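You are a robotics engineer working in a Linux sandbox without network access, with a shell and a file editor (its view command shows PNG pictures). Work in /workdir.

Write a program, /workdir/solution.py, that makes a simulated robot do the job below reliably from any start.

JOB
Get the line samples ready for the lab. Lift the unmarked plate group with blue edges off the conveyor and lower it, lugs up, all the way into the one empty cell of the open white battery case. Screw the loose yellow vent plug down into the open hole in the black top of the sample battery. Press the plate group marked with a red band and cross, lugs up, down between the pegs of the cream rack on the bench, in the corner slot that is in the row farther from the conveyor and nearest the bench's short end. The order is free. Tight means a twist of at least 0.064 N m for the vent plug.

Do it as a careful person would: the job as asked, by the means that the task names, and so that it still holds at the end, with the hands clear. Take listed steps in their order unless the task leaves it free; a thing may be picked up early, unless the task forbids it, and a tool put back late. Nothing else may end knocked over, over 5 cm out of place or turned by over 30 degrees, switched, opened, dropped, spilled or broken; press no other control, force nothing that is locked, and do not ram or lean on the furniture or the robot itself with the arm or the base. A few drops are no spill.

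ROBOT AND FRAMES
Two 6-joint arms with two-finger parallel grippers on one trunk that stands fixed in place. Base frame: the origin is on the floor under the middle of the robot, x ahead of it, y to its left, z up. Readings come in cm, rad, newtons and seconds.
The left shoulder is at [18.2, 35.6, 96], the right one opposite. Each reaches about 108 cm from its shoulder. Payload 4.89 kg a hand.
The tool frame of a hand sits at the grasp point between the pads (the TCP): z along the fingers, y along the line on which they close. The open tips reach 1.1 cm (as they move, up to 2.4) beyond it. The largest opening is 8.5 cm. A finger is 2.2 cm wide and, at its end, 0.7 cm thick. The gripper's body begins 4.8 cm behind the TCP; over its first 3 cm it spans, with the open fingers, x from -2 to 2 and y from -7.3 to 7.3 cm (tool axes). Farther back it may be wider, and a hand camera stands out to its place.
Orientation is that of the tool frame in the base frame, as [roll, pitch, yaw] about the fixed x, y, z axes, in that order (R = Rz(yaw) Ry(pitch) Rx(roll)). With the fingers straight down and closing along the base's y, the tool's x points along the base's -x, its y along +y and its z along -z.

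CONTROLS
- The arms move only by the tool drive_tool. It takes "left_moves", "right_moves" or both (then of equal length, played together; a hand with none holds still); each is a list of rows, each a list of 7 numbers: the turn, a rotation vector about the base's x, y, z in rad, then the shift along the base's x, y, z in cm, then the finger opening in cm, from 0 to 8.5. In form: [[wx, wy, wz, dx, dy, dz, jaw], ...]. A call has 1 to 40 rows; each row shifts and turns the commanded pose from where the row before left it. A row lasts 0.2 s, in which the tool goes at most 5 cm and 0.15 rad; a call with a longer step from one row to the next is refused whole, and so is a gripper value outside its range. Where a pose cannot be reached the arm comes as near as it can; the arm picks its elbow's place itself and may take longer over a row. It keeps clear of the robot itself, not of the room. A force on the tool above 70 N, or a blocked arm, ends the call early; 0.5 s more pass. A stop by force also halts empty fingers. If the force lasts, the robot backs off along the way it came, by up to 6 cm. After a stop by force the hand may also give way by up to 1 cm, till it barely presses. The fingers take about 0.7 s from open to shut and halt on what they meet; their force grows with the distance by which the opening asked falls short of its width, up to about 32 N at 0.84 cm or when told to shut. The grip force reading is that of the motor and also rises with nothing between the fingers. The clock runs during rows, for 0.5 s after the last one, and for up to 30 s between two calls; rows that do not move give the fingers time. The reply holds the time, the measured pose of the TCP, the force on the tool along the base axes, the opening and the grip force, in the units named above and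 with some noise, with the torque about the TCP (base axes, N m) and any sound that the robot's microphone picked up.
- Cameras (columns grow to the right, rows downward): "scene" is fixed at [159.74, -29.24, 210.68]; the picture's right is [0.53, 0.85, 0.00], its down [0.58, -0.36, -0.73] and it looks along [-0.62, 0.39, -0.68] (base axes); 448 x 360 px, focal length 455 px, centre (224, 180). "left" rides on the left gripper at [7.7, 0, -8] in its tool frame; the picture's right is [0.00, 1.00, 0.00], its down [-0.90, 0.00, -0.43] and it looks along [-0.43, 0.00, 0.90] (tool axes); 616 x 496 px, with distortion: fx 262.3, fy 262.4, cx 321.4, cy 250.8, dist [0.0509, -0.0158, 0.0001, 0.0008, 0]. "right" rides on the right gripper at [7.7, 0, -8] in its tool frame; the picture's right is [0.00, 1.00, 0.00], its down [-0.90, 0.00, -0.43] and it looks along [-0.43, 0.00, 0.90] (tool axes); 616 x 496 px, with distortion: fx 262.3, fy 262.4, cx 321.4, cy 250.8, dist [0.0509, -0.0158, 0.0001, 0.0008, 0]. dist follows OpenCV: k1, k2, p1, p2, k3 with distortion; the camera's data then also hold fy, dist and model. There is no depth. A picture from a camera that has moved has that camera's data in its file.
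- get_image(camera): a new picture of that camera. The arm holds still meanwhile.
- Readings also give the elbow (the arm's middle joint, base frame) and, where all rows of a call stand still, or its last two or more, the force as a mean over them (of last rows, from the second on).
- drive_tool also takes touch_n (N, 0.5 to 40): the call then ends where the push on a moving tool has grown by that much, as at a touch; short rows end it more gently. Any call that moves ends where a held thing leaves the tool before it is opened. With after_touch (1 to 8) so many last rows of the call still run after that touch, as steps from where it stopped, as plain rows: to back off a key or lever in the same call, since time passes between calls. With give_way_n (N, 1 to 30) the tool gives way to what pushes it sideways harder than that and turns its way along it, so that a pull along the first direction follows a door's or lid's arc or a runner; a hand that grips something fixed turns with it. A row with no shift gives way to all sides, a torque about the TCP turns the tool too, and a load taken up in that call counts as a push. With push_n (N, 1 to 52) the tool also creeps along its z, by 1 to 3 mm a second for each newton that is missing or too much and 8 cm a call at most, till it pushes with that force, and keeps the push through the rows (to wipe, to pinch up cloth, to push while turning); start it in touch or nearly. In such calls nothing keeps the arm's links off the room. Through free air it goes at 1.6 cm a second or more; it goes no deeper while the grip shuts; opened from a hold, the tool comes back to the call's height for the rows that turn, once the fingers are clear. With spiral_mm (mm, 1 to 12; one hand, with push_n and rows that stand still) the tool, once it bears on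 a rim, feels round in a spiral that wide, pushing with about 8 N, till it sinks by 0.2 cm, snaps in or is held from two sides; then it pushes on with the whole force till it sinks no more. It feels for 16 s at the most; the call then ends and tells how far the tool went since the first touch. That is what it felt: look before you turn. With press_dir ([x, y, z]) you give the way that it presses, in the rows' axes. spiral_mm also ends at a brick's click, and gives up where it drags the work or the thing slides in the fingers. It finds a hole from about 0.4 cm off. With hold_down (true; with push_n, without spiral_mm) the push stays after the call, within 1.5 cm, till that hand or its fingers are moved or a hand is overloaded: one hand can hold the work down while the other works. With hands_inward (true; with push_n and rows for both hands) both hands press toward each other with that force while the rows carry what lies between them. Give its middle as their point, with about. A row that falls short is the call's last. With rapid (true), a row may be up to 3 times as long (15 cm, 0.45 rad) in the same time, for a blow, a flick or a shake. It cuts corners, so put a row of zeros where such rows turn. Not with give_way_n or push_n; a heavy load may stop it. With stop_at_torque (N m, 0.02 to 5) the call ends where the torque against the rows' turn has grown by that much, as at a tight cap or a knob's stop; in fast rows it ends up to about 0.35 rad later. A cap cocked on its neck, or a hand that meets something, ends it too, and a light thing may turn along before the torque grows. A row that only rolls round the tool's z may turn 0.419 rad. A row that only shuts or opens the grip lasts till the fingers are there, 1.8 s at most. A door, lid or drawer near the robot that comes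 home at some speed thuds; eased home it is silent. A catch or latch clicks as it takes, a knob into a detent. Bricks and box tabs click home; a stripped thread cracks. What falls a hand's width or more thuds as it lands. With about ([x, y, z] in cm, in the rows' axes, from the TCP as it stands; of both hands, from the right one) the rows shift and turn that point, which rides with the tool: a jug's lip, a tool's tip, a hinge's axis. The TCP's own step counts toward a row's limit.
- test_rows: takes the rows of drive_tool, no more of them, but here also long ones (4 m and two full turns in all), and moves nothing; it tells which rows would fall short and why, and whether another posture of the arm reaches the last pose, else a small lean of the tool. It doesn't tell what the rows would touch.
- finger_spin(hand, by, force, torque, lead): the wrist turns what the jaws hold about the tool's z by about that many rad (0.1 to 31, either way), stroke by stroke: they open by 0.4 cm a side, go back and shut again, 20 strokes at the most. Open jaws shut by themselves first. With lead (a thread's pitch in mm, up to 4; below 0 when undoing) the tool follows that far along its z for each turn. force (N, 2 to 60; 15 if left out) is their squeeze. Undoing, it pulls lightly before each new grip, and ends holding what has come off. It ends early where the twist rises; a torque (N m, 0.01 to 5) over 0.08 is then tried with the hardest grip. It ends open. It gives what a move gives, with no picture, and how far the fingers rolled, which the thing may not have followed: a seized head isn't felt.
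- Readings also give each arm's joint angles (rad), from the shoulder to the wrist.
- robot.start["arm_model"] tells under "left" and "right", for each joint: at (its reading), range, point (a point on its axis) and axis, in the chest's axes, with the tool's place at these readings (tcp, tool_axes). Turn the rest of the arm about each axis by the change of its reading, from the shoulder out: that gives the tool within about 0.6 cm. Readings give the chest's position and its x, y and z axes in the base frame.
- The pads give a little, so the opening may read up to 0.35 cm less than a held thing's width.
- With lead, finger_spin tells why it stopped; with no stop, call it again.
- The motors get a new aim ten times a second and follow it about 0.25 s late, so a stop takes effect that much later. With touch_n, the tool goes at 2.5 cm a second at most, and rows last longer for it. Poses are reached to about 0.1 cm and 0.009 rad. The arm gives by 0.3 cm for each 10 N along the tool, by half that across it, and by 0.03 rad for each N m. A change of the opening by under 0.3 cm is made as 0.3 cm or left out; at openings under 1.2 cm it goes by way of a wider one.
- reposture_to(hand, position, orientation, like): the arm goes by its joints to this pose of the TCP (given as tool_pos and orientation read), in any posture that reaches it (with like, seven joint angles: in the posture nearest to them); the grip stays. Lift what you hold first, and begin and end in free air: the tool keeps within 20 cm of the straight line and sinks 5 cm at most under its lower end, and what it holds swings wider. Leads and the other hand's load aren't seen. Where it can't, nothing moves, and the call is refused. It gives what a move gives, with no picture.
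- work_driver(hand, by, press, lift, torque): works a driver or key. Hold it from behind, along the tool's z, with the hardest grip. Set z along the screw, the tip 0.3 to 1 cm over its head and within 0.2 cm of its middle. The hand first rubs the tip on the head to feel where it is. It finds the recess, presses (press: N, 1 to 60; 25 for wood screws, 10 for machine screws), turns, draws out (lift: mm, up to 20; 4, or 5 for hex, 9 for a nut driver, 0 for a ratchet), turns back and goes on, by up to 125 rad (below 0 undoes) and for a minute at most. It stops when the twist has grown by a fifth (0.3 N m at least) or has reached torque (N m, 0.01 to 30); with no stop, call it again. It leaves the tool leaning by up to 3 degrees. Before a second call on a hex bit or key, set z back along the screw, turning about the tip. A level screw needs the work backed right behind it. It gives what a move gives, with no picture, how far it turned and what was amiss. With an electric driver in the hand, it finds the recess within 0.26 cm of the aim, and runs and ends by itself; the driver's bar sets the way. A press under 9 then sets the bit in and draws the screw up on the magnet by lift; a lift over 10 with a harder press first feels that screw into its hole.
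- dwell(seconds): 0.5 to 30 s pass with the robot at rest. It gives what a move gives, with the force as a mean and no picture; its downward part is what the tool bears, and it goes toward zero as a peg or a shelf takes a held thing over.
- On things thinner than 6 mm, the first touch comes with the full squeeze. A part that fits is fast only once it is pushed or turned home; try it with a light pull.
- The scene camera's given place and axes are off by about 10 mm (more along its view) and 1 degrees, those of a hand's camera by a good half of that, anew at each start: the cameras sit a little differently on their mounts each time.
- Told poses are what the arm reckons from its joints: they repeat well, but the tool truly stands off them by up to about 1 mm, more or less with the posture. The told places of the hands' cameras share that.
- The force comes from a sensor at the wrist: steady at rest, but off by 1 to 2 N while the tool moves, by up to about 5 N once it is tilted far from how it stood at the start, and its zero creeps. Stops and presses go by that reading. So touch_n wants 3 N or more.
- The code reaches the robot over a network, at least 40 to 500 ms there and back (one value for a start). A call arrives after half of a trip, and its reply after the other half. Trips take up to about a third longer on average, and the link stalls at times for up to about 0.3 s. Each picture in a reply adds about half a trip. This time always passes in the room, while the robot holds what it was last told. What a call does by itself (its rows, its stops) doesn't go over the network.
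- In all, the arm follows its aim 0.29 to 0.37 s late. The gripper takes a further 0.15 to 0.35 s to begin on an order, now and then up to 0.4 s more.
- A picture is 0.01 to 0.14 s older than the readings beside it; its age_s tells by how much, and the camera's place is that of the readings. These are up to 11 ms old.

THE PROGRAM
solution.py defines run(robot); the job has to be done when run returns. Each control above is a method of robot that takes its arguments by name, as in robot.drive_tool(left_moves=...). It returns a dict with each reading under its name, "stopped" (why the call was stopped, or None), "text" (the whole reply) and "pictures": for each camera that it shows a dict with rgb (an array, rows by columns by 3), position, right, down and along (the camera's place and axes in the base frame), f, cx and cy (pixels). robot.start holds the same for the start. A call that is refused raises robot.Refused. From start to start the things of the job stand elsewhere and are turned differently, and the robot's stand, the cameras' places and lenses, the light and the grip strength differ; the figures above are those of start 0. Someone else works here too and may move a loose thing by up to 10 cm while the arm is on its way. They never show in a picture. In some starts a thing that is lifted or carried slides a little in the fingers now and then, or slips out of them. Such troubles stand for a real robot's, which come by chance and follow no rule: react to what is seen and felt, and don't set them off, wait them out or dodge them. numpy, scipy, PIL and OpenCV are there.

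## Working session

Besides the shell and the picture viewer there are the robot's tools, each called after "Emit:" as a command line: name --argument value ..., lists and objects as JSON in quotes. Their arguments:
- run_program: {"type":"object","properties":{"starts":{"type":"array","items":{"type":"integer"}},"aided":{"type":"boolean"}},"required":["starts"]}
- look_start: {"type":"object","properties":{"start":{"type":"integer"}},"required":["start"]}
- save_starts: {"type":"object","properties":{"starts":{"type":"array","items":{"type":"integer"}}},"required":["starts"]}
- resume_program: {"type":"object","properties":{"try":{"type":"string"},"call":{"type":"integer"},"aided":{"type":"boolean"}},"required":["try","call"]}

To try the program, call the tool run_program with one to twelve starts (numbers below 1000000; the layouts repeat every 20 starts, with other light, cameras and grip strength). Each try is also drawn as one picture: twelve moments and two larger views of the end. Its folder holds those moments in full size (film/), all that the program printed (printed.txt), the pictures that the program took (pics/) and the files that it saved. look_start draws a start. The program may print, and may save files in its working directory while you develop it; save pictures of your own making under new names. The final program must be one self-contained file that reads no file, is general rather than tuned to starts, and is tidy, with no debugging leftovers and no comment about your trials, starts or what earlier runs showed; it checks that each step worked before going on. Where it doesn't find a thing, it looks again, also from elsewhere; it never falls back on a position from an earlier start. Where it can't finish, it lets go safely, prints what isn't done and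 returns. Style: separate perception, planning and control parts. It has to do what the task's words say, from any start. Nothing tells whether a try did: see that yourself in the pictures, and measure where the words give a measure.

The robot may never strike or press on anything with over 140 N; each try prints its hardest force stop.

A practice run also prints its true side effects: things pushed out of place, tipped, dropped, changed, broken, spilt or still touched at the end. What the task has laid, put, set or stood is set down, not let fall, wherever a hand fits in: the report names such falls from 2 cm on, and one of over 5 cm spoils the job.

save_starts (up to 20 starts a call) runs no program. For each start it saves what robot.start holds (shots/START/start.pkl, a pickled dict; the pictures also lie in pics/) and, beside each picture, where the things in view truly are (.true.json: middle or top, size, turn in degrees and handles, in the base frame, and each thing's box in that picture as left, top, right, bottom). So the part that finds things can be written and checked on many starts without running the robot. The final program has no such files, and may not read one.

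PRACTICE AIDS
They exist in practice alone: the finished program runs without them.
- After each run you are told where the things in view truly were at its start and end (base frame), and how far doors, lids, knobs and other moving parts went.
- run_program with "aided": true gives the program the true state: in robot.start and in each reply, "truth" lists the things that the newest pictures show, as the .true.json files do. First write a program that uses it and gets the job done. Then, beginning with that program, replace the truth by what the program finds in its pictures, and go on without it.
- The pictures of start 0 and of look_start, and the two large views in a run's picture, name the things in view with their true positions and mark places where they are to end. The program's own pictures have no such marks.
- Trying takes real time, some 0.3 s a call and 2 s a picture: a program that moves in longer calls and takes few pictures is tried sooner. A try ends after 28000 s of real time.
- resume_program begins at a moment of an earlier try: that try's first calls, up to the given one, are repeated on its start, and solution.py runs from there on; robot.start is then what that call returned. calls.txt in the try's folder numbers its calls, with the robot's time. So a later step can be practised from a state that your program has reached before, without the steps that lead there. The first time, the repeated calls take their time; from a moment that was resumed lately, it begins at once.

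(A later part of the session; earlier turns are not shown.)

```bash
cd /workdir; cat dev/s5a_place.py
```

```text
# ======================================================================================================
# The workplace: what has been seen, and how the hands get about in it
# ======================================================================================================

PARKED = {'left': Pose(np.array([38.0, 55.0, 130.0]), 0, 0), 'right': Pose(np.array([38.0, -40.0, 130.0]), 0, 0)}
SURVEY = {  # x, y, z, heading, tilt: views of the hand's side of the room that overlap and differ in direction
    'right': [(50, -20, 136, 0, 0), (48, -8, 130, 75, -15), (66, -6, 126, 45, 0),
              (80, -30, 128, 0, 15), (70, -36, 130, -60, 10), (52, -16, 127, -115, -10)],
    'left': [(52, 26, 134, 0, 0), (50, 14, 128, -115, -15), (64, 20, 126, -55, -10),
             (66, 24, 126, 70, -5), (76, 32, 125, 35, 25), (80, 46, 124, 0, 25)]}
IN_SIGHT = {'right': [SAMPLE_BATTERY, OPEN_CASE, RED_GROUP, PEG_RACK, LOOSE_PLUG], 'left': [OPEN_CASE, BLUE_GROUP]}
CARRIED = (RED_GROUP, BLUE_GROUP, LOOSE_PLUG)
CLOSE_LOOKS = {  # the height looked at, the distance, the tilt, and the headings from the arm's own direction
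    RED_GROUP: (10, 23, 10, (65, 0)), BLUE_GROUP: (9, 23, 35, (8, 33)), OPEN_CASE: (16, 24, 0, (-20, 45)),
    PEG_RACK: (1.2, 27, 0, (-30, 40)), LOOSE_PLUG: (1, 24, 5, (-30, 30)), SAMPLE_BATTERY: (18, 23, 0, (-40, 40))}


def other(hand):
    return 'left' if hand == 'right' else 'right'


class Workplace:
    def __init__(self, robot):
        readings = dict(robot.start)
        self.robot = robot
        self.arms = {hand: Arm(robot, hand, readings) for hand in PARKED}
        self.cameras = {hand: Camera() for hand in PARKED}
        self.shapes = {hand: hand_spheres(8.5) for hand in PARKED}
        self.surveys = {hand: 0 for hand in PARKED}
        self.places, self.first_places = {}, {}

    @property
    def conveyor(self):
        """The conveyor is known by the place and the heading of the group that stood on it."""
        return self.first_places.get(BLUE_GROUP)

    def open_places(self, kind):
        """The places between the things on the bench that have the most room round them."""
        feet = [box.foot for box in self.first_places.values() if box.foot[2] == BENCH_Z]
        between_feet = [a + share * (b - a) for a, b in itertools.combinations(feet, 2) for share in (0.25, 0.5, 0.75)]
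        points = feet + between_feet
        return sorted(points, key=lambda point: -min(solid.distance(point) for solid in self.solids(kind)))[:3]

    def screens(self, *without):
        return [box for kind, box in self.places.items() if kind not in (PEG_RACK, LOOSE_PLUG, *without)]

    def solids(self, *without):
        return [part for kind, box in self.places.items() if kind not in without
                for part in (battery_parts(box) if kind is SAMPLE_BATTERY else [box])]

    def obstacles(self, hand, *without):
        second = body(other(hand), [self.arms[other(hand)].pose], self.shapes[other(hand)])[1][0]
        return furniture(self.places.get(PEG_RACK), self.conveyor) + self.solids(*without) + [Spheres(second)]

    def go(self, hand, goal, step=4.5, tolerance=1.0, load=None):
        arm = self.arms[hand]
        way = route(hand, arm.pose, unwound(hand, goal), self.shapes[hand], self.obstacles(hand, load), bool(load))
        for via in way[:-1]:
            arm.reach([via], step, 1.5)
        arm.reach(way[-1:], step, tolerance)

    def open(self, hand, jaw):
        """Sets the opening of an empty hand for its next move."""
        self.arms[hand].jaw = jaw
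        self.shapes[hand] = hand_spheres(jaw)

    def park(self, hand):
        if np.linalg.norm(self.arms[hand].pose.point - PARKED[hand].point) > 2:
            self.go(hand, PARKED[hand])

    def picture(self, hand):
        view = View(self.robot.get_image(camera=hand)['pictures'][hand], self.arms[hand].gap)
        view.mount(self.cameras[hand].error)
        return view

    def survey(self, hand, kinds):
        """Looks over the hand's side of the room, each time from other places; returns the pictures."""
        self.park(other(hand))
        self.open(hand, 8.5)
        again, views = self.surveys[hand], []
        self.surveys[hand] += 1
        for *point, heading, tilt in SURVEY[hand]:
            shift = min(again, 1) * (2 * UP + 5 * direction(180 + 35 * (again % 5 - 2)))
            with suppress(Trouble):
                self.go(hand, Pose(np.array(point) + shift, heading + 5 * ((again + 2) % 5 - 2), tilt))
                views.append(self.picture(hand))
        if not again:
            self.cameras[hand].calibrate(views)
        for kind in kinds:
            self.note(kind, kind.find(views, self.screens(kind)))
        return views

    def note(self, kind, box):
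        """Keeps the place of a thing; without a place, forgets it."""
        if box is None:
            self.places.pop(kind, None)
            return
        if kind is not SAMPLE_BATTERY:
            box = min(both_ways(box), key=lambda way: abs(wrap(way.heading - bearing(box.foot))))
        self.places[kind] = box
        self.first_places.setdefault(kind, box)

    def look(self, hand, target, distance, tilt, headings, screens):
        views = []
        for heading in headings:
            self.go(hand, viewpoint(hand, target, bearing(target - arm_base(hand)) + heading, tilt, distance,
                                    self.shapes[hand], self.obstacles(hand), screens))
            views.append(self.picture(hand))
        return views

    def locate(self, hand, kind, spot=lambda box: box.foot):
        """The exact place of a thing and close pictures of it. What has gone from its place is searched for anew."""
        height, distance, tilt, headings = CLOSE_LOOKS[kind]
        self.park(other(hand))
        for attempt in range(4):
            screens = self.screens(kind)
            if kind not in self.places:
                views = self.survey(hand, [kind])
                if kind not in self.places and kind in CARRIED:
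                    self.note_fallen(kind, views)
            if box := self.places.get(kind):
                views = self.look(hand, spot(box) + height * box.axes[:, 2], distance, tilt,
                                  np.add(headings, 6 * attempt * (-1) ** attempt), screens)
                box = kind.refit(views, box, screens)
                self.note(kind, box or kind.find(views, screens))
                if box:
                    return self.places[kind], views
        raise Trouble(f'the {kind.name} was not found')

    def trace(self, hand, kind, foot):
        """Looks for a thing that has fallen from `foot`. Until it is found, the hands keep out of where it may be."""
        self.park(other(hand))
        self.places[kind] = Box(at_height(foot, BENCH_Z), 0, (32, 32, foot[2] + kind.size[2] - BENCH_Z), 16)
        views, middle = [], at_height(foot, (foot[2] + BENCH_Z + kind.size[2]) / 2)
        for heading in (0, 50, -50, 100, -100):
            with suppress(Trouble):
                views += self.look(hand, middle, 27, 5, [heading], [])
        self.note_fallen(kind, views, foot[:2] - 26, foot[:2] + 26)

    def note_fallen(self, kind, views, low=(25, -70), high=(125, 80)):
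        space = Space(views, self.solids(kind, PEG_RACK, LOOSE_PLUG), low, high)
        self.note(kind, find_fallen(kind, space) if views else None)

    def confirm(self, kind, views, screens=()):
        """Makes sure by a last look, as far as it shows, that a thing still stands where it was found."""
        box = self.places[kind]
        fit = kind.fit(views, box, [*self.screens(kind), *screens], 0.7)
        if fit.samples < kind.least_samples:
            return box
        if fit.score < 0.8 * kind.least_score or np.linalg.norm(fit.point - box.foot) > 0.8:
            raise Trouble(f'the {kind.name} does not show where it stood')
        return fit.box(kind.size)
```

```bash
cd /workdir; cat dev/s5b_job.py
```

```text
# ======================================================================================================
# The job
# ======================================================================================================

TRIES = 5
TIGHT = 0.064               # N m
FEELS = sorted(itertools.product((0, 0.3, -0.3, 0.6, -0.6), (0, 0.3, -0.3)), key=np.linalg.norm)[:11]


class Step:
    """One of the three parts of the job: work on it, make sure that it is done, and try again if it is not."""
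    title, hand, kind = '', 'right', None
    bulk, landing_force = np.zeros((0, 4)), 4.0

    def __init__(self, place):
        self.place, self.arm = place, place.arms[self.hand]
        self.grip = None
        self.hold = None            # how the thing sits in the hand
        self.way_up = []            # the poses by which it was lifted
        self.way_back = None        # a free pose that the hand can go straight back to from a tight place

    def complete(self):
        for _ in range(TRIES):
            with attempting(self.title):
                self.work()
                self.check()
                return True
            self.recover()
        return False

    def recover(self):
        """Gets the hand clear. What it still holds is set down, what it has lost is looked for."""
        with attempting(f'put the {self.kind.name} back'):
            self.arm.grip(self.arm.jaw)
            if self.laden():
                self.back_off()
                self.put_back()
        with attempting('get the hand clear'):
            if self.laden():
                self.arm.meets(-30 * UP, 8, 0.5)
            foot = self.held()[0] if self.hold else None
            self.let_go()
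            if foot is not None:
                self.arm.move(plan_lift(self.hand, self.arm.pose, 7), 2.0)
                self.place.trace(self.hand, self.kind, foot)

    def held(self):
        """The held thing's foot and axes."""
        return self.hold.seen_from(*self.arm.frame)

    def laden(self):
        return self.hold is not None and self.arm.gap > 0.5

    def check_hold(self):
        if not self.arm.holds(self.grip.width):
            raise Trouble(f'the {self.kind.name} is not in the fingers, which are {self.arm.gap:.1f} cm apart')

    def obstacles(self):
        return self.place.obstacles(self.hand, self.kind)

    def prepare(self):
        """Finds the thing and plans for it. If it stands or lies so that there is no plan, it is first shifted."""
        for _ in range(4):
            thing, _ = self.place.locate(self.hand, self.kind)
            if plan := self.plan_for(thing):
                return plan
            if not (move := self.plan_shift(thing)):
                break
            self.shift(move)
        raise Trouble(f'no grip reaches the {self.kind.name} as it stands or lies')

    def good_places(self, headings):
        """Free places on the bench from which there is a plan."""
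        points = self.place.open_places(self.kind)
        boxes = [Box(point, heading, self.kind.size) for point in points for heading in headings]
        return [box for box in boxes if box.shifted(UP).clearance(self.obstacles()) > 1.4 and self.plan_for(box)]

    def shift(self, move):
        self.take(move, 5)
        end = move.path[-1] if move.path else move.grip.pose(self.hand, move.target)
        if move.path:
            self.hold, self.way_back = None, None
            self.arm.move(move.path, 0.7, touch_n=30)
        else:
            self.lift(self.held()[0][2] + 7)
            self.carry(end.shifted(5 * UP))
            self.arm.meets(-6 * UP, self.landing_force)
        self.place.note(self.kind, move.target.shifted(at_height(self.arm.pose.point - end.point, 0)))
        self.way_back = plan_lift(self.hand, self.arm.pose, 5)[-1]
        self.let_go()

    def take(self, move, height):
        """Closes the hand on the thing, after a last look at it from `height` above."""
        self.grip, pose = move.grip, move.grip.pose(self.hand, move.thing)
        hover = plan_lift(self.hand, pose, height)[-1]
        self.place.open(self.hand, self.grip.opening)
        self.place.go(self.hand, hover, tolerance=0.2)
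        self.place.confirm(self.kind, [self.place.picture(self.hand)])
        self.way_back = hover
        if self.arm.meets(pose.point - self.arm.pose.point, 6, 1.0):
            raise Trouble(f'the fingers met something on their way to the {self.kind.name}')
        self.arm.grip(0)
        self.hold, self.way_up = self.grip.hold, [pose]

    def lift(self, foot_z):
        """Lifts the thing until its foot is at `foot_z`."""
        path = plan_lift(self.hand, self.way_up[0], max(3.0, foot_z - self.held()[0][2]))
        load = np.c_[self.hold.point + self.bulk[:, :3] @ self.hold.axes.T, self.bulk[:, 3]]
        self.place.shapes[self.hand] = np.vstack([hand_spheres(self.grip.width), load])
        self.way_up, self.way_back = self.way_up + path, None
        self.arm.move(path, 1.0)
        self.check_hold()

    def carry(self, goal):
        self.place.go(self.hand, goal, 2.5, 0.25, self.kind)
        self.check_hold()

    def put_back(self):
        self.carry(self.way_up[-1])
        self.way_back = self.way_up[-1]
        if not self.arm.move(self.way_up[::-1], 0.5, touch_n=10):
            self.arm.meets(-0.5 * UP, 6)
        self.let_go()

    def let_go(self, widest=WIDE):
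        self.place.open(self.hand, min(widest, self.grip.opening if self.grip else 8.5))
        self.arm.grip(self.arm.jaw)
        self.hold = None
        self.back_off()

    def back_off(self):
        goal, self.way_back = self.way_back, None
        if goal:
            self.arm.move([goal], 1.2)

    def feel_top(self, hand, point, heading, tilt, force, above=2.5):
        """Presses on a point with the shut fingers; returns how much higher than that it was met."""
        arm, pose = self.place.arms[hand], lug_pose(point, heading, tilt, 0.0, 0.0)
        self.place.open(hand, 0.0)
        self.place.go(hand, pose.shifted(above * UP), tolerance=0.15)
        arm.meets(-(above + 1.8) * UP, force, 0.2)
        excess = arm.pose.point[2] - pose.point[2]
        arm.shift(2.5 * UP)
        return excess


class GroupStep(Step):
    held_model, bulk, landing_force = None, GROUP_SPHERES, 12.0

    def plan_shift(self, group):
        """Sets the group down in a good place. If its faces cannot be gripped, it is moved by a lug or pushed."""
        obstacles, places = self.obstacles(), self.good_places(range(0, 360, 45))

        def by_grip(box):
            return (plan_transfer(self.hand, FALLEN_GROUP_GRIPS, both_ways(box), places, obstacles)
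                    or box.tilt > 12 and plan_stand_up(self.hand, box, obstacles))

        move = by_grip(group)
        if move or min(group.foot[2], group.middle[2] - 4) > BENCH_Z + 2.5:
            return move
        if group.tilt > 12:
            return plan_push(self.hand, group, obstacles, by_grip)
        return plan_pull(self.hand, group, self.place.open_places(self.kind)[0], obstacles)

    def held_box(self):
        return Box.of(*self.held(), WITH_LUGS)

    def over(self, pocket, z):
        return self.hold.pose_for(self.hand, replace(pocket, foot=at_height(pocket.foot, z)))

    def side_views(self):
        """Pictures of the hanging group, taken by the other hand."""
        second = other(self.hand)
        self.place.open(second, 8.5)
        views = self.place.look(second, self.held()[0] + UP, 26, 25, (-10, 25), self.place.screens(self.kind))
        self.check_hold()
        return views

    def fit_held(self, views):
        foot, axes = self.held()
        fits = [fit_edges(views, self.held_model, foot - slide * UP, axes, [1.2, 0.2, 0.8, 0, 7, 0])
                for slide in range(4)]
        return max(fits, key=lambda fit: fit.score)

    def correct_hold(self, fit):
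        """The group may have slid or turned between the fingers."""
        if fit.samples < 20 or fit.score < 0.3:
            raise Trouble(f'the {self.kind.name} does not show in the hand as it should')
        self.hold = Hold.of(fit.point, fit.axes, *self.arm.frame)

    def enter(self, pocket, rim_z):
        """Feels the foot of the held group in past the rim of a pocket, a little aside if it bears on the rim."""
        self.way_back = self.over(pocket, rim_z + 3)
        for x, y in FEELS:
            aim = self.over(replace(pocket, foot=pocket.point(x, y)), rim_z - 2)
            self.arm.reach([replace(aim, point=at_height(aim.point, self.arm.pose.point[2]))], 1.0)
            if not self.arm.meets((aim.point[2] - self.arm.pose.point[2]) * UP, 3.5):
                return
            self.arm.shift(UP)
            self.check_hold()
        raise Trouble(f'the {self.kind.name} does not go in')


class RackRedGroup(GroupStep):
    title = 'press the red-marked plate group into the rack'
    kind, held_model = RED_GROUP, RED_GROUP_MODEL + BLUE_GROUP_MODEL
    slot, pressed = None, False

    def find_slot(self):
        """The rack is screwed to the bench, so one close look at it is enough."""
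        place = self.place
        if place.conveyor is None:
            place.locate('left', BLUE_GROUP)
        rack, _ = place.locate('right', PEG_RACK, lambda box: rack_slot(box, place.conveyor).foot)
        return rack_slot(rack, place.conveyor)

    def plan_for(self, group):
        return plan_transfer('right', BENCH_GRIPS, both_ways(group), both_ways(self.slot), self.obstacles())

    def work(self):
        if self.pressed:
            return
        place, rim_z = self.place, BENCH_Z + RACK[2]
        self.slot = self.slot or self.find_slot()
        move = self.prepare()
        slot = move.target
        self.take(move, 8)
        self.lift(rim_z + 4)
        self.cross_pegs(slot, rim_z)
        self.enter(slot, rim_z)
        self.arm.shift((slot.foot[2] - self.held()[0][2] - 1.5) * UP, 0.5, touch_n=20)
        place.note(RED_GROUP, slot)
        self.way_back = self.arm.pose.shifted(8 * UP)
        self.let_go(6.0)
        self.pressed = True

    def cross_pegs(self, slot, rim_z):
        """The group passes so low over the pegs that it cannot fall on them and topple."""
        beside = beside_rack(slot, self.place.places[PEG_RACK])
        self.carry(self.over(beside, rim_z + 4))
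        fit = self.fit_held([self.place.picture('right')])
        if fit.samples < 120 or fit.score < 0.6:
            fit = self.fit_held(self.side_views() + [self.place.picture('right')])
            self.place.park('left')
        self.correct_hold(fit)
        self.way_back = self.arm.pose
        self.arm.reach([self.over(beside, rim_z + 0.8)], 1.0)
        if self.arm.meets(self.over(slot, rim_z + 0.8).point - self.arm.pose.point, 4, 0.5):
            raise Trouble('the group met a peg on its way to the slot')

    def check(self):
        place, slot = self.place, self.slot
        views = place.look('right', slot.point(0, 0, 2), 27, 0, (-30, 40), place.screens())
        fit = fit_edges(views, RED_GROUP_MODEL, slot.foot, slot.axes, [0.8, 0.8, 1.5, 0, 0, 0])
        self.pressed = RED_GROUP.convincing(fit) and np.linalg.norm(fit.point - slot.foot) < 0.6
        if not self.pressed:
            place.trace('right', RED_GROUP, slot.point(0, 0, RACK[2]))
            raise Trouble('the group does not show at the bottom of its slot')


class LoadBlueGroup(GroupStep):
    title = 'lower the blue-edged plate group into the case'
    hand, kind, held_model = 'left', BLUE_GROUP, BLUE_GROUP_MODEL
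    cell_x = None

    def cell(self, case):
        foot = case.point(self.cell_x, 0, CASE_FLOOR)
        return min(both_ways(Box(foot, case.heading + 90, WITH_LUGS)),
                   key=lambda way: abs(wrap(way.heading - bearing(foot - arm_base('left')))))

    def cell_is_empty(self):
        case, views = self.place.locate('left', OPEN_CASE)
        empty = empty_cells(views, case)
        if len(empty) > 1 or not empty and self.cell_x is None:
            self.place.survey('left', [OPEN_CASE])
            raise Trouble(f'the case shows {len(empty)} empty cells')
        if empty:
            self.cell_x = empty[0]
        return bool(empty)

    def work(self):
        place, rim_z = self.place, BENCH_Z + CASE[2]
        seen_outside = self.cell_x is not None and BLUE_GROUP in place.places
        if seen_outside:
            place.locate('left', OPEN_CASE)
        elif not self.cell_is_empty():
            return
        self.take(self.prepare(), 5)
        self.lift(rim_z + 4)
        self.carry(self.over(self.cell(place.places[OPEN_CASE]), rim_z + 4))
        cell = self.line_up()
        self.enter(cell, rim_z)
        pose = self.arm.pose
        lowest = pose.point[2] - tip_reach(GROUP[1]) * cosd(pose.tilt) - 1.1 * sind(pose.tilt)
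        if self.arm.meets((rim_z + 0.6 - lowest) * UP, 10, 0.5):
            raise Trouble('the group sticks in the cell')
        self.hand_over(cell)

    def check(self):
        """The cell has to show plates, and the lug has to be felt as low as it is with the group on the floor."""
        place = self.place
        if self.cell_is_empty():
            raise Trouble('the cell is still empty')
        place.park('left')
        cell = self.cell(place.places[OPEN_CASE])
        heading, tilt = plan_lug_grip('right', cell, cell.foot[2], 5.5, place.obstacles('right', OPEN_CASE))
        excess = self.feel_top('right', cell.point(LUG_X, 0, WITH_LUGS[2]), heading, tilt, 10, 4.5)
        if abs(excess) > 0.5:
            raise Trouble(f'the lug of the group in the case stands {excess:.1f} cm too high')

    def plan_for(self, group):
        return plan_belt_grip('left', group, self.place.conveyor, self.obstacles())

    def plan_shift(self, group):
        conveyor = self.place.conveyor
        if group.tilt < 25 and abs((group.foot - conveyor.foot) @ direction(conveyor.heading)) < 12:
            return plan_drag('left', group, conveyor, self.obstacles())
        return super().plan_shift(group)

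    def line_up(self):
        """The second hand looks at the hanging group and the case together; returns the cell as it sees it."""
        views = self.side_views()
        self.correct_hold(self.fit_held(views + [self.place.picture('left')]))
        return self.cell(self.place.confirm(OPEN_CASE, views, [self.held_box()]))

    def hand_over(self, cell):
        """The fingers that hold the faces do not fit into the cell, so the second hand lowers the group by a lug."""
        second = self.place.arms['right']
        height = self.take_lug(cell)
        self.way_back = self.arm.pose.drawn_back(8)
        self.place.note(BLUE_GROUP, None)
        self.let_go(5.5)
        second.shift(-0.25 * direction(cell.heading) - 1.0 * UP, 0.4)
        second.shift((0.3 - height) * UP, 0.4, touch_n=14)
        self.free_second_hand()

    def take_lug(self, cell):
        """The second hand feels for the top of the free lug and grips it; returns how high the group hangs."""
        place, second = self.place, self.place.arms['right']
        place.shapes['left'] = hand_spheres(GROUP[1])
        group = replace(cell, foot=at_height(cell.foot, self.held()[0][2]))
        obstacles = place.obstacles('right', OPEN_CASE, BLUE_GROUP)
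        heading, tilt = plan_lug_grip('right', group, cell.foot[2], 3.5, obstacles)
        lug = group.point(LUG_X, 0, WITH_LUGS[2])
        for _ in range(3):
            lug = lug + self.feel_top('right', lug, heading, tilt, 3) * UP
            self.check_hold()
            grip = lug_pose(lug, heading, tilt, LUG_DEPTH)
            place.open('right', LUG_OPEN)
            second.reach([grip.shifted(2 * UP)], 1.0)
            if not second.meets(grip.point - second.pose.point, 5, 0.4):
                second.grip(0)
                if second.holds(LUG_WIDTH):
                    return lug[2] - WITH_LUGS[2] - cell.foot[2]
            self.free_second_hand()
        raise Trouble('the second hand gets no hold of the lug')

    def free_second_hand(self):
        second = self.place.arms['right']
        if second.pose.point[2] < BENCH_Z + CASE[2] + 8:
            self.place.open('right', LUG_WIDTH + 0.5)
            second.grip(second.jaw)
            second.shift(4 * UP)

    def recover(self):
        with attempting('get the second hand clear'):
            self.free_second_hand()
            self.place.park('right')
        super().recover()


class ScrewInPlug(Step):
    title = 'screw the vent plug into the sample battery'
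    kind = LOOSE_PLUG
    vent, plan, tight = None, None, False

    def hole_is_open(self):
        battery, views = self.place.locate('right', SAMPLE_BATTERY)
        vents = open_vents(views, battery)
        if len(vents) > 1 or not vents and self.plan is None:
            raise Trouble(f'the battery shows {len(vents)} open holes')
        if vents:
            self.vent, self.tight = vents[0], False
        return bool(vents)

    def hole(self):
        return self.place.places[SAMPLE_BATTERY].point(self.vent, VENT_Y, BATTERY[2])

    def work(self):
        if self.hole_is_open():
            self.bring()
        elif not self.tight:
            self.return_to_plug()
        if not self.tight:
            self.screw()

    def check(self):
        if self.hole_is_open():
            raise Trouble('the hole is still open')

    def obstacles(self):
        lid = battery_parts(self.place.places[SAMPLE_BATTERY], self.vent)
        return self.place.obstacles('right', LOOSE_PLUG, SAMPLE_BATTERY) + lid

    def plan_for(self, plug):
        return plan_plug('right', plug, self.hole(), self.obstacles())

    def plan_shift(self, plug):
        return plan_plug_shift('right', plug, self.good_places([0]), self.obstacles())

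    def shift(self, move):
        super().shift(move)
        self.place.trace('right', LOOSE_PLUG, move.target.foot)

    def bring(self):
        """Picks the plug up and sets it on the neck of its hole."""
        place, arm = self.place, self.arm
        self.plan = self.prepare()
        self.take(self.plan.pick, 6)
        self.check_hold()
        self.lift(self.hole()[2] + 3.5)
        seated = self.hold.pose_for('right', Box(self.hole(), self.plan.first, self.kind.size))
        self.carry(seated.shifted(3.5 * UP))
        place.confirm(SAMPLE_BATTERY, [place.picture('right')])
        self.way_back = seated.shifted(4 * UP)
        arm.reach([seated.shifted(1.8 * UP)], 1.0, 0.08)
        if not arm.meets(-3.0 * UP, 4, 0.15):
            raise Trouble('the plug met no neck')
        self.hold = None
        place.note(LOOSE_PLUG, None)

    def return_to_plug(self):
        """Brings the open fingers round the plug that already sits on its neck."""
        grip = plug_pose(self.hole() + 0.4 * UP, self.plan.first, self.plan.tilt)
        self.place.note(LOOSE_PLUG, None)
        self.place.open('right', PLUG_OPEN)
        self.place.go('right', grip.shifted(3 * UP), tolerance=0.1)
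        self.way_back = self.arm.pose
        if self.arm.meets(-3 * UP, 5):
            raise Trouble('the fingers met something on their way round the plug')
        self.arm.grip(0)

    def screw(self):
        """Turns stroke by stroke until the plug stands against the fingers with more than the twist asked for."""
        arm, axis, span, firm_strokes = self.arm, self.hole(), self.plan.first - self.plan.last, 0
        lowest = plug_pose(axis, 0, self.plan.tilt).point[2]
        squeeze = 2 * PLUG_RADIUS - 0.2 - 0.84 * min(1.0, 24 / float(arm.reading('gripper_force')))
        shares = np.linspace(0, 1, int(span / 4) + 2)
        points, axes = stacked([arm.pose.turned_about(axis, -span * share) for share in shares])
        for _ in range(int(900 / span)):
            arm.grip(squeeze)
            self.check_hold()
            sink = THREAD_LEAD * span / 360 if arm.pose.point[2] > lowest + 0.12 else 0
            arm.follow(points - np.outer(sink * shares, UP), axes)
            loaded, lever = arm.load, arm.frame[0] - axis
            arm.grip(PLUG_OPEN)
            force, torque = loaded - arm.load
            twist = torque[2] + np.cross(lever, force)[2] / 100
            firm_strokes = firm_strokes + 1 if twist > 1.4 * TIGHT else 0
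            if firm_strokes == 2:
                self.tight, self.way_back = True, arm.pose.shifted(4 * UP)
                self.let_go()
                return
            too_high = max(0.0, arm.pose.point[2] - lowest - 0.5)
            arm.follow(points[::-1] - np.outer(too_high * shares, UP), axes[::-1])
        raise Trouble('the plug does not come tight')

    def let_go(self, widest=PLUG_OPEN):
        super().let_go(widest)


def run(robot):
    place = Workplace(robot)
    for hand in ('right', 'left'):
        with attempting('look over the room'):
            place.survey(hand, IN_SIGHT[hand])
    undone = [step(place) for step in (ScrewInPlug, RackRedGroup, LoadBlueGroup)]
    for _ in range(2):
        undone = [step for step in undone if not step.complete()]
    for hand in PARKED:
        with attempting(f'draw the {hand} hand back'):
            place.park(hand)
    print(f'Not done: {"; ".join(step.title for step in undone)}.' if undone else 'The job is done.')
```

```bash
cd /workdir; cat dev/s4_ctrl.py
```

```text
# ======================================================================================================
# Control
# ======================================================================================================

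class Arm:
    """One arm. The robot takes steps, not places, so each move starts from the measured pose."""

    def __init__(self, robot, hand, readings):
        self.robot, self.hand, self.readings = robot, hand, readings
        self.jaw = 8.5

    def reading(self, name):
        return np.array(self.readings[f'{self.hand}_{name}'], float)

    @property
    def frame(self):
        return self.reading('tool_pos'), Rotation.from_euler('xyz', self.reading('orientation')).as_matrix()

    @property
    def pose(self):
        return unwound(self.hand, Pose.of(*self.frame, 0.0))

    @property
    def gap(self):
        return float(self.reading('finger_gap'))

    @property
    def load(self):
        return np.array([self.reading('contact_force'), self.reading('ft_torque')])

    def holds(self, width):
        return self.jaw < width - 0.3 and -0.45 < self.gap - width < 0.3

    def call(self, control, **arguments):
        try:
            self.readings.update(getattr(self.robot, control)(**arguments))
        except self.robot.Refused as refusal:
            raise Trouble(f'the robot refused a move: {refusal}') from refusal

    def drive(self, turns, shifts, **options):
        """Plays rows; returns whether an asked-for touch ended them."""
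        rows = np.c_[turns, shifts, np.full(len(shifts), self.jaw)]
        for first in range(0, len(rows), 40):
            self.call('drive_tool', **{f'{self.hand}_moves': rows[first:first + 40].tolist()}, **options)
            stopped = self.readings['stopped']
            if stopped and 'touch_n' in options and 'as was asked' in stopped:
                return True
            if stopped:
                raise Trouble(f'the {self.hand} hand {stopped}')
        return False

    def follow(self, points, axes, **options):
        turns = Rotation.from_matrix(axes[1:] @ axes[:-1].transpose(0, 2, 1)).as_rotvec()
        return self.drive(turns, np.diff(points, axis=0), **options)

    def move(self, waypoints, step=4.5, **options):
        points, axes = stacked([self.pose, *along([self.pose, *waypoints], step, min(7.0, 2 * step + 1))])
        axes[0] = self.frame[1]
        return self.follow(points, axes, **options)

    def reach(self, waypoints, step=4.5, tolerance=0.1):
        """Moves through free air and makes sure of the end."""
        def miss():
            return np.linalg.norm(self.pose.point - waypoints[-1].point)

        self.move(waypoints, step)
        if tolerance < miss() < 1.5:
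            self.move(waypoints[-1:], step)
        if miss() > max(tolerance, 0.4):
            raise Trouble(f'the {self.hand} hand fell {miss():.1f} cm short of its aim')

    def shift(self, vector, step=1.0, **options):
        count = int(np.linalg.norm(vector) / step) + 1
        return self.drive(np.zeros((count, 3)), np.tile(vector / count, (count, 1)), **options)

    def meets(self, vector, force, step=0.3):
        """Feels its way along the vector; returns whether something stops it, twice at the same place."""
        end, line, left = self.frame[0] + vector, vector / np.linalg.norm(vector), np.inf
        while self.shift(vector, step, touch_n=force):
            before, left = left, (end - self.frame[0]) @ line
            if before - left < 0.15 or left < 0.05:
                return True
            vector = left * line
        return False

    def grip(self, jaw):
        self.jaw = jaw
        self.drive(np.zeros((4, 3)), np.zeros((4, 3)))
```

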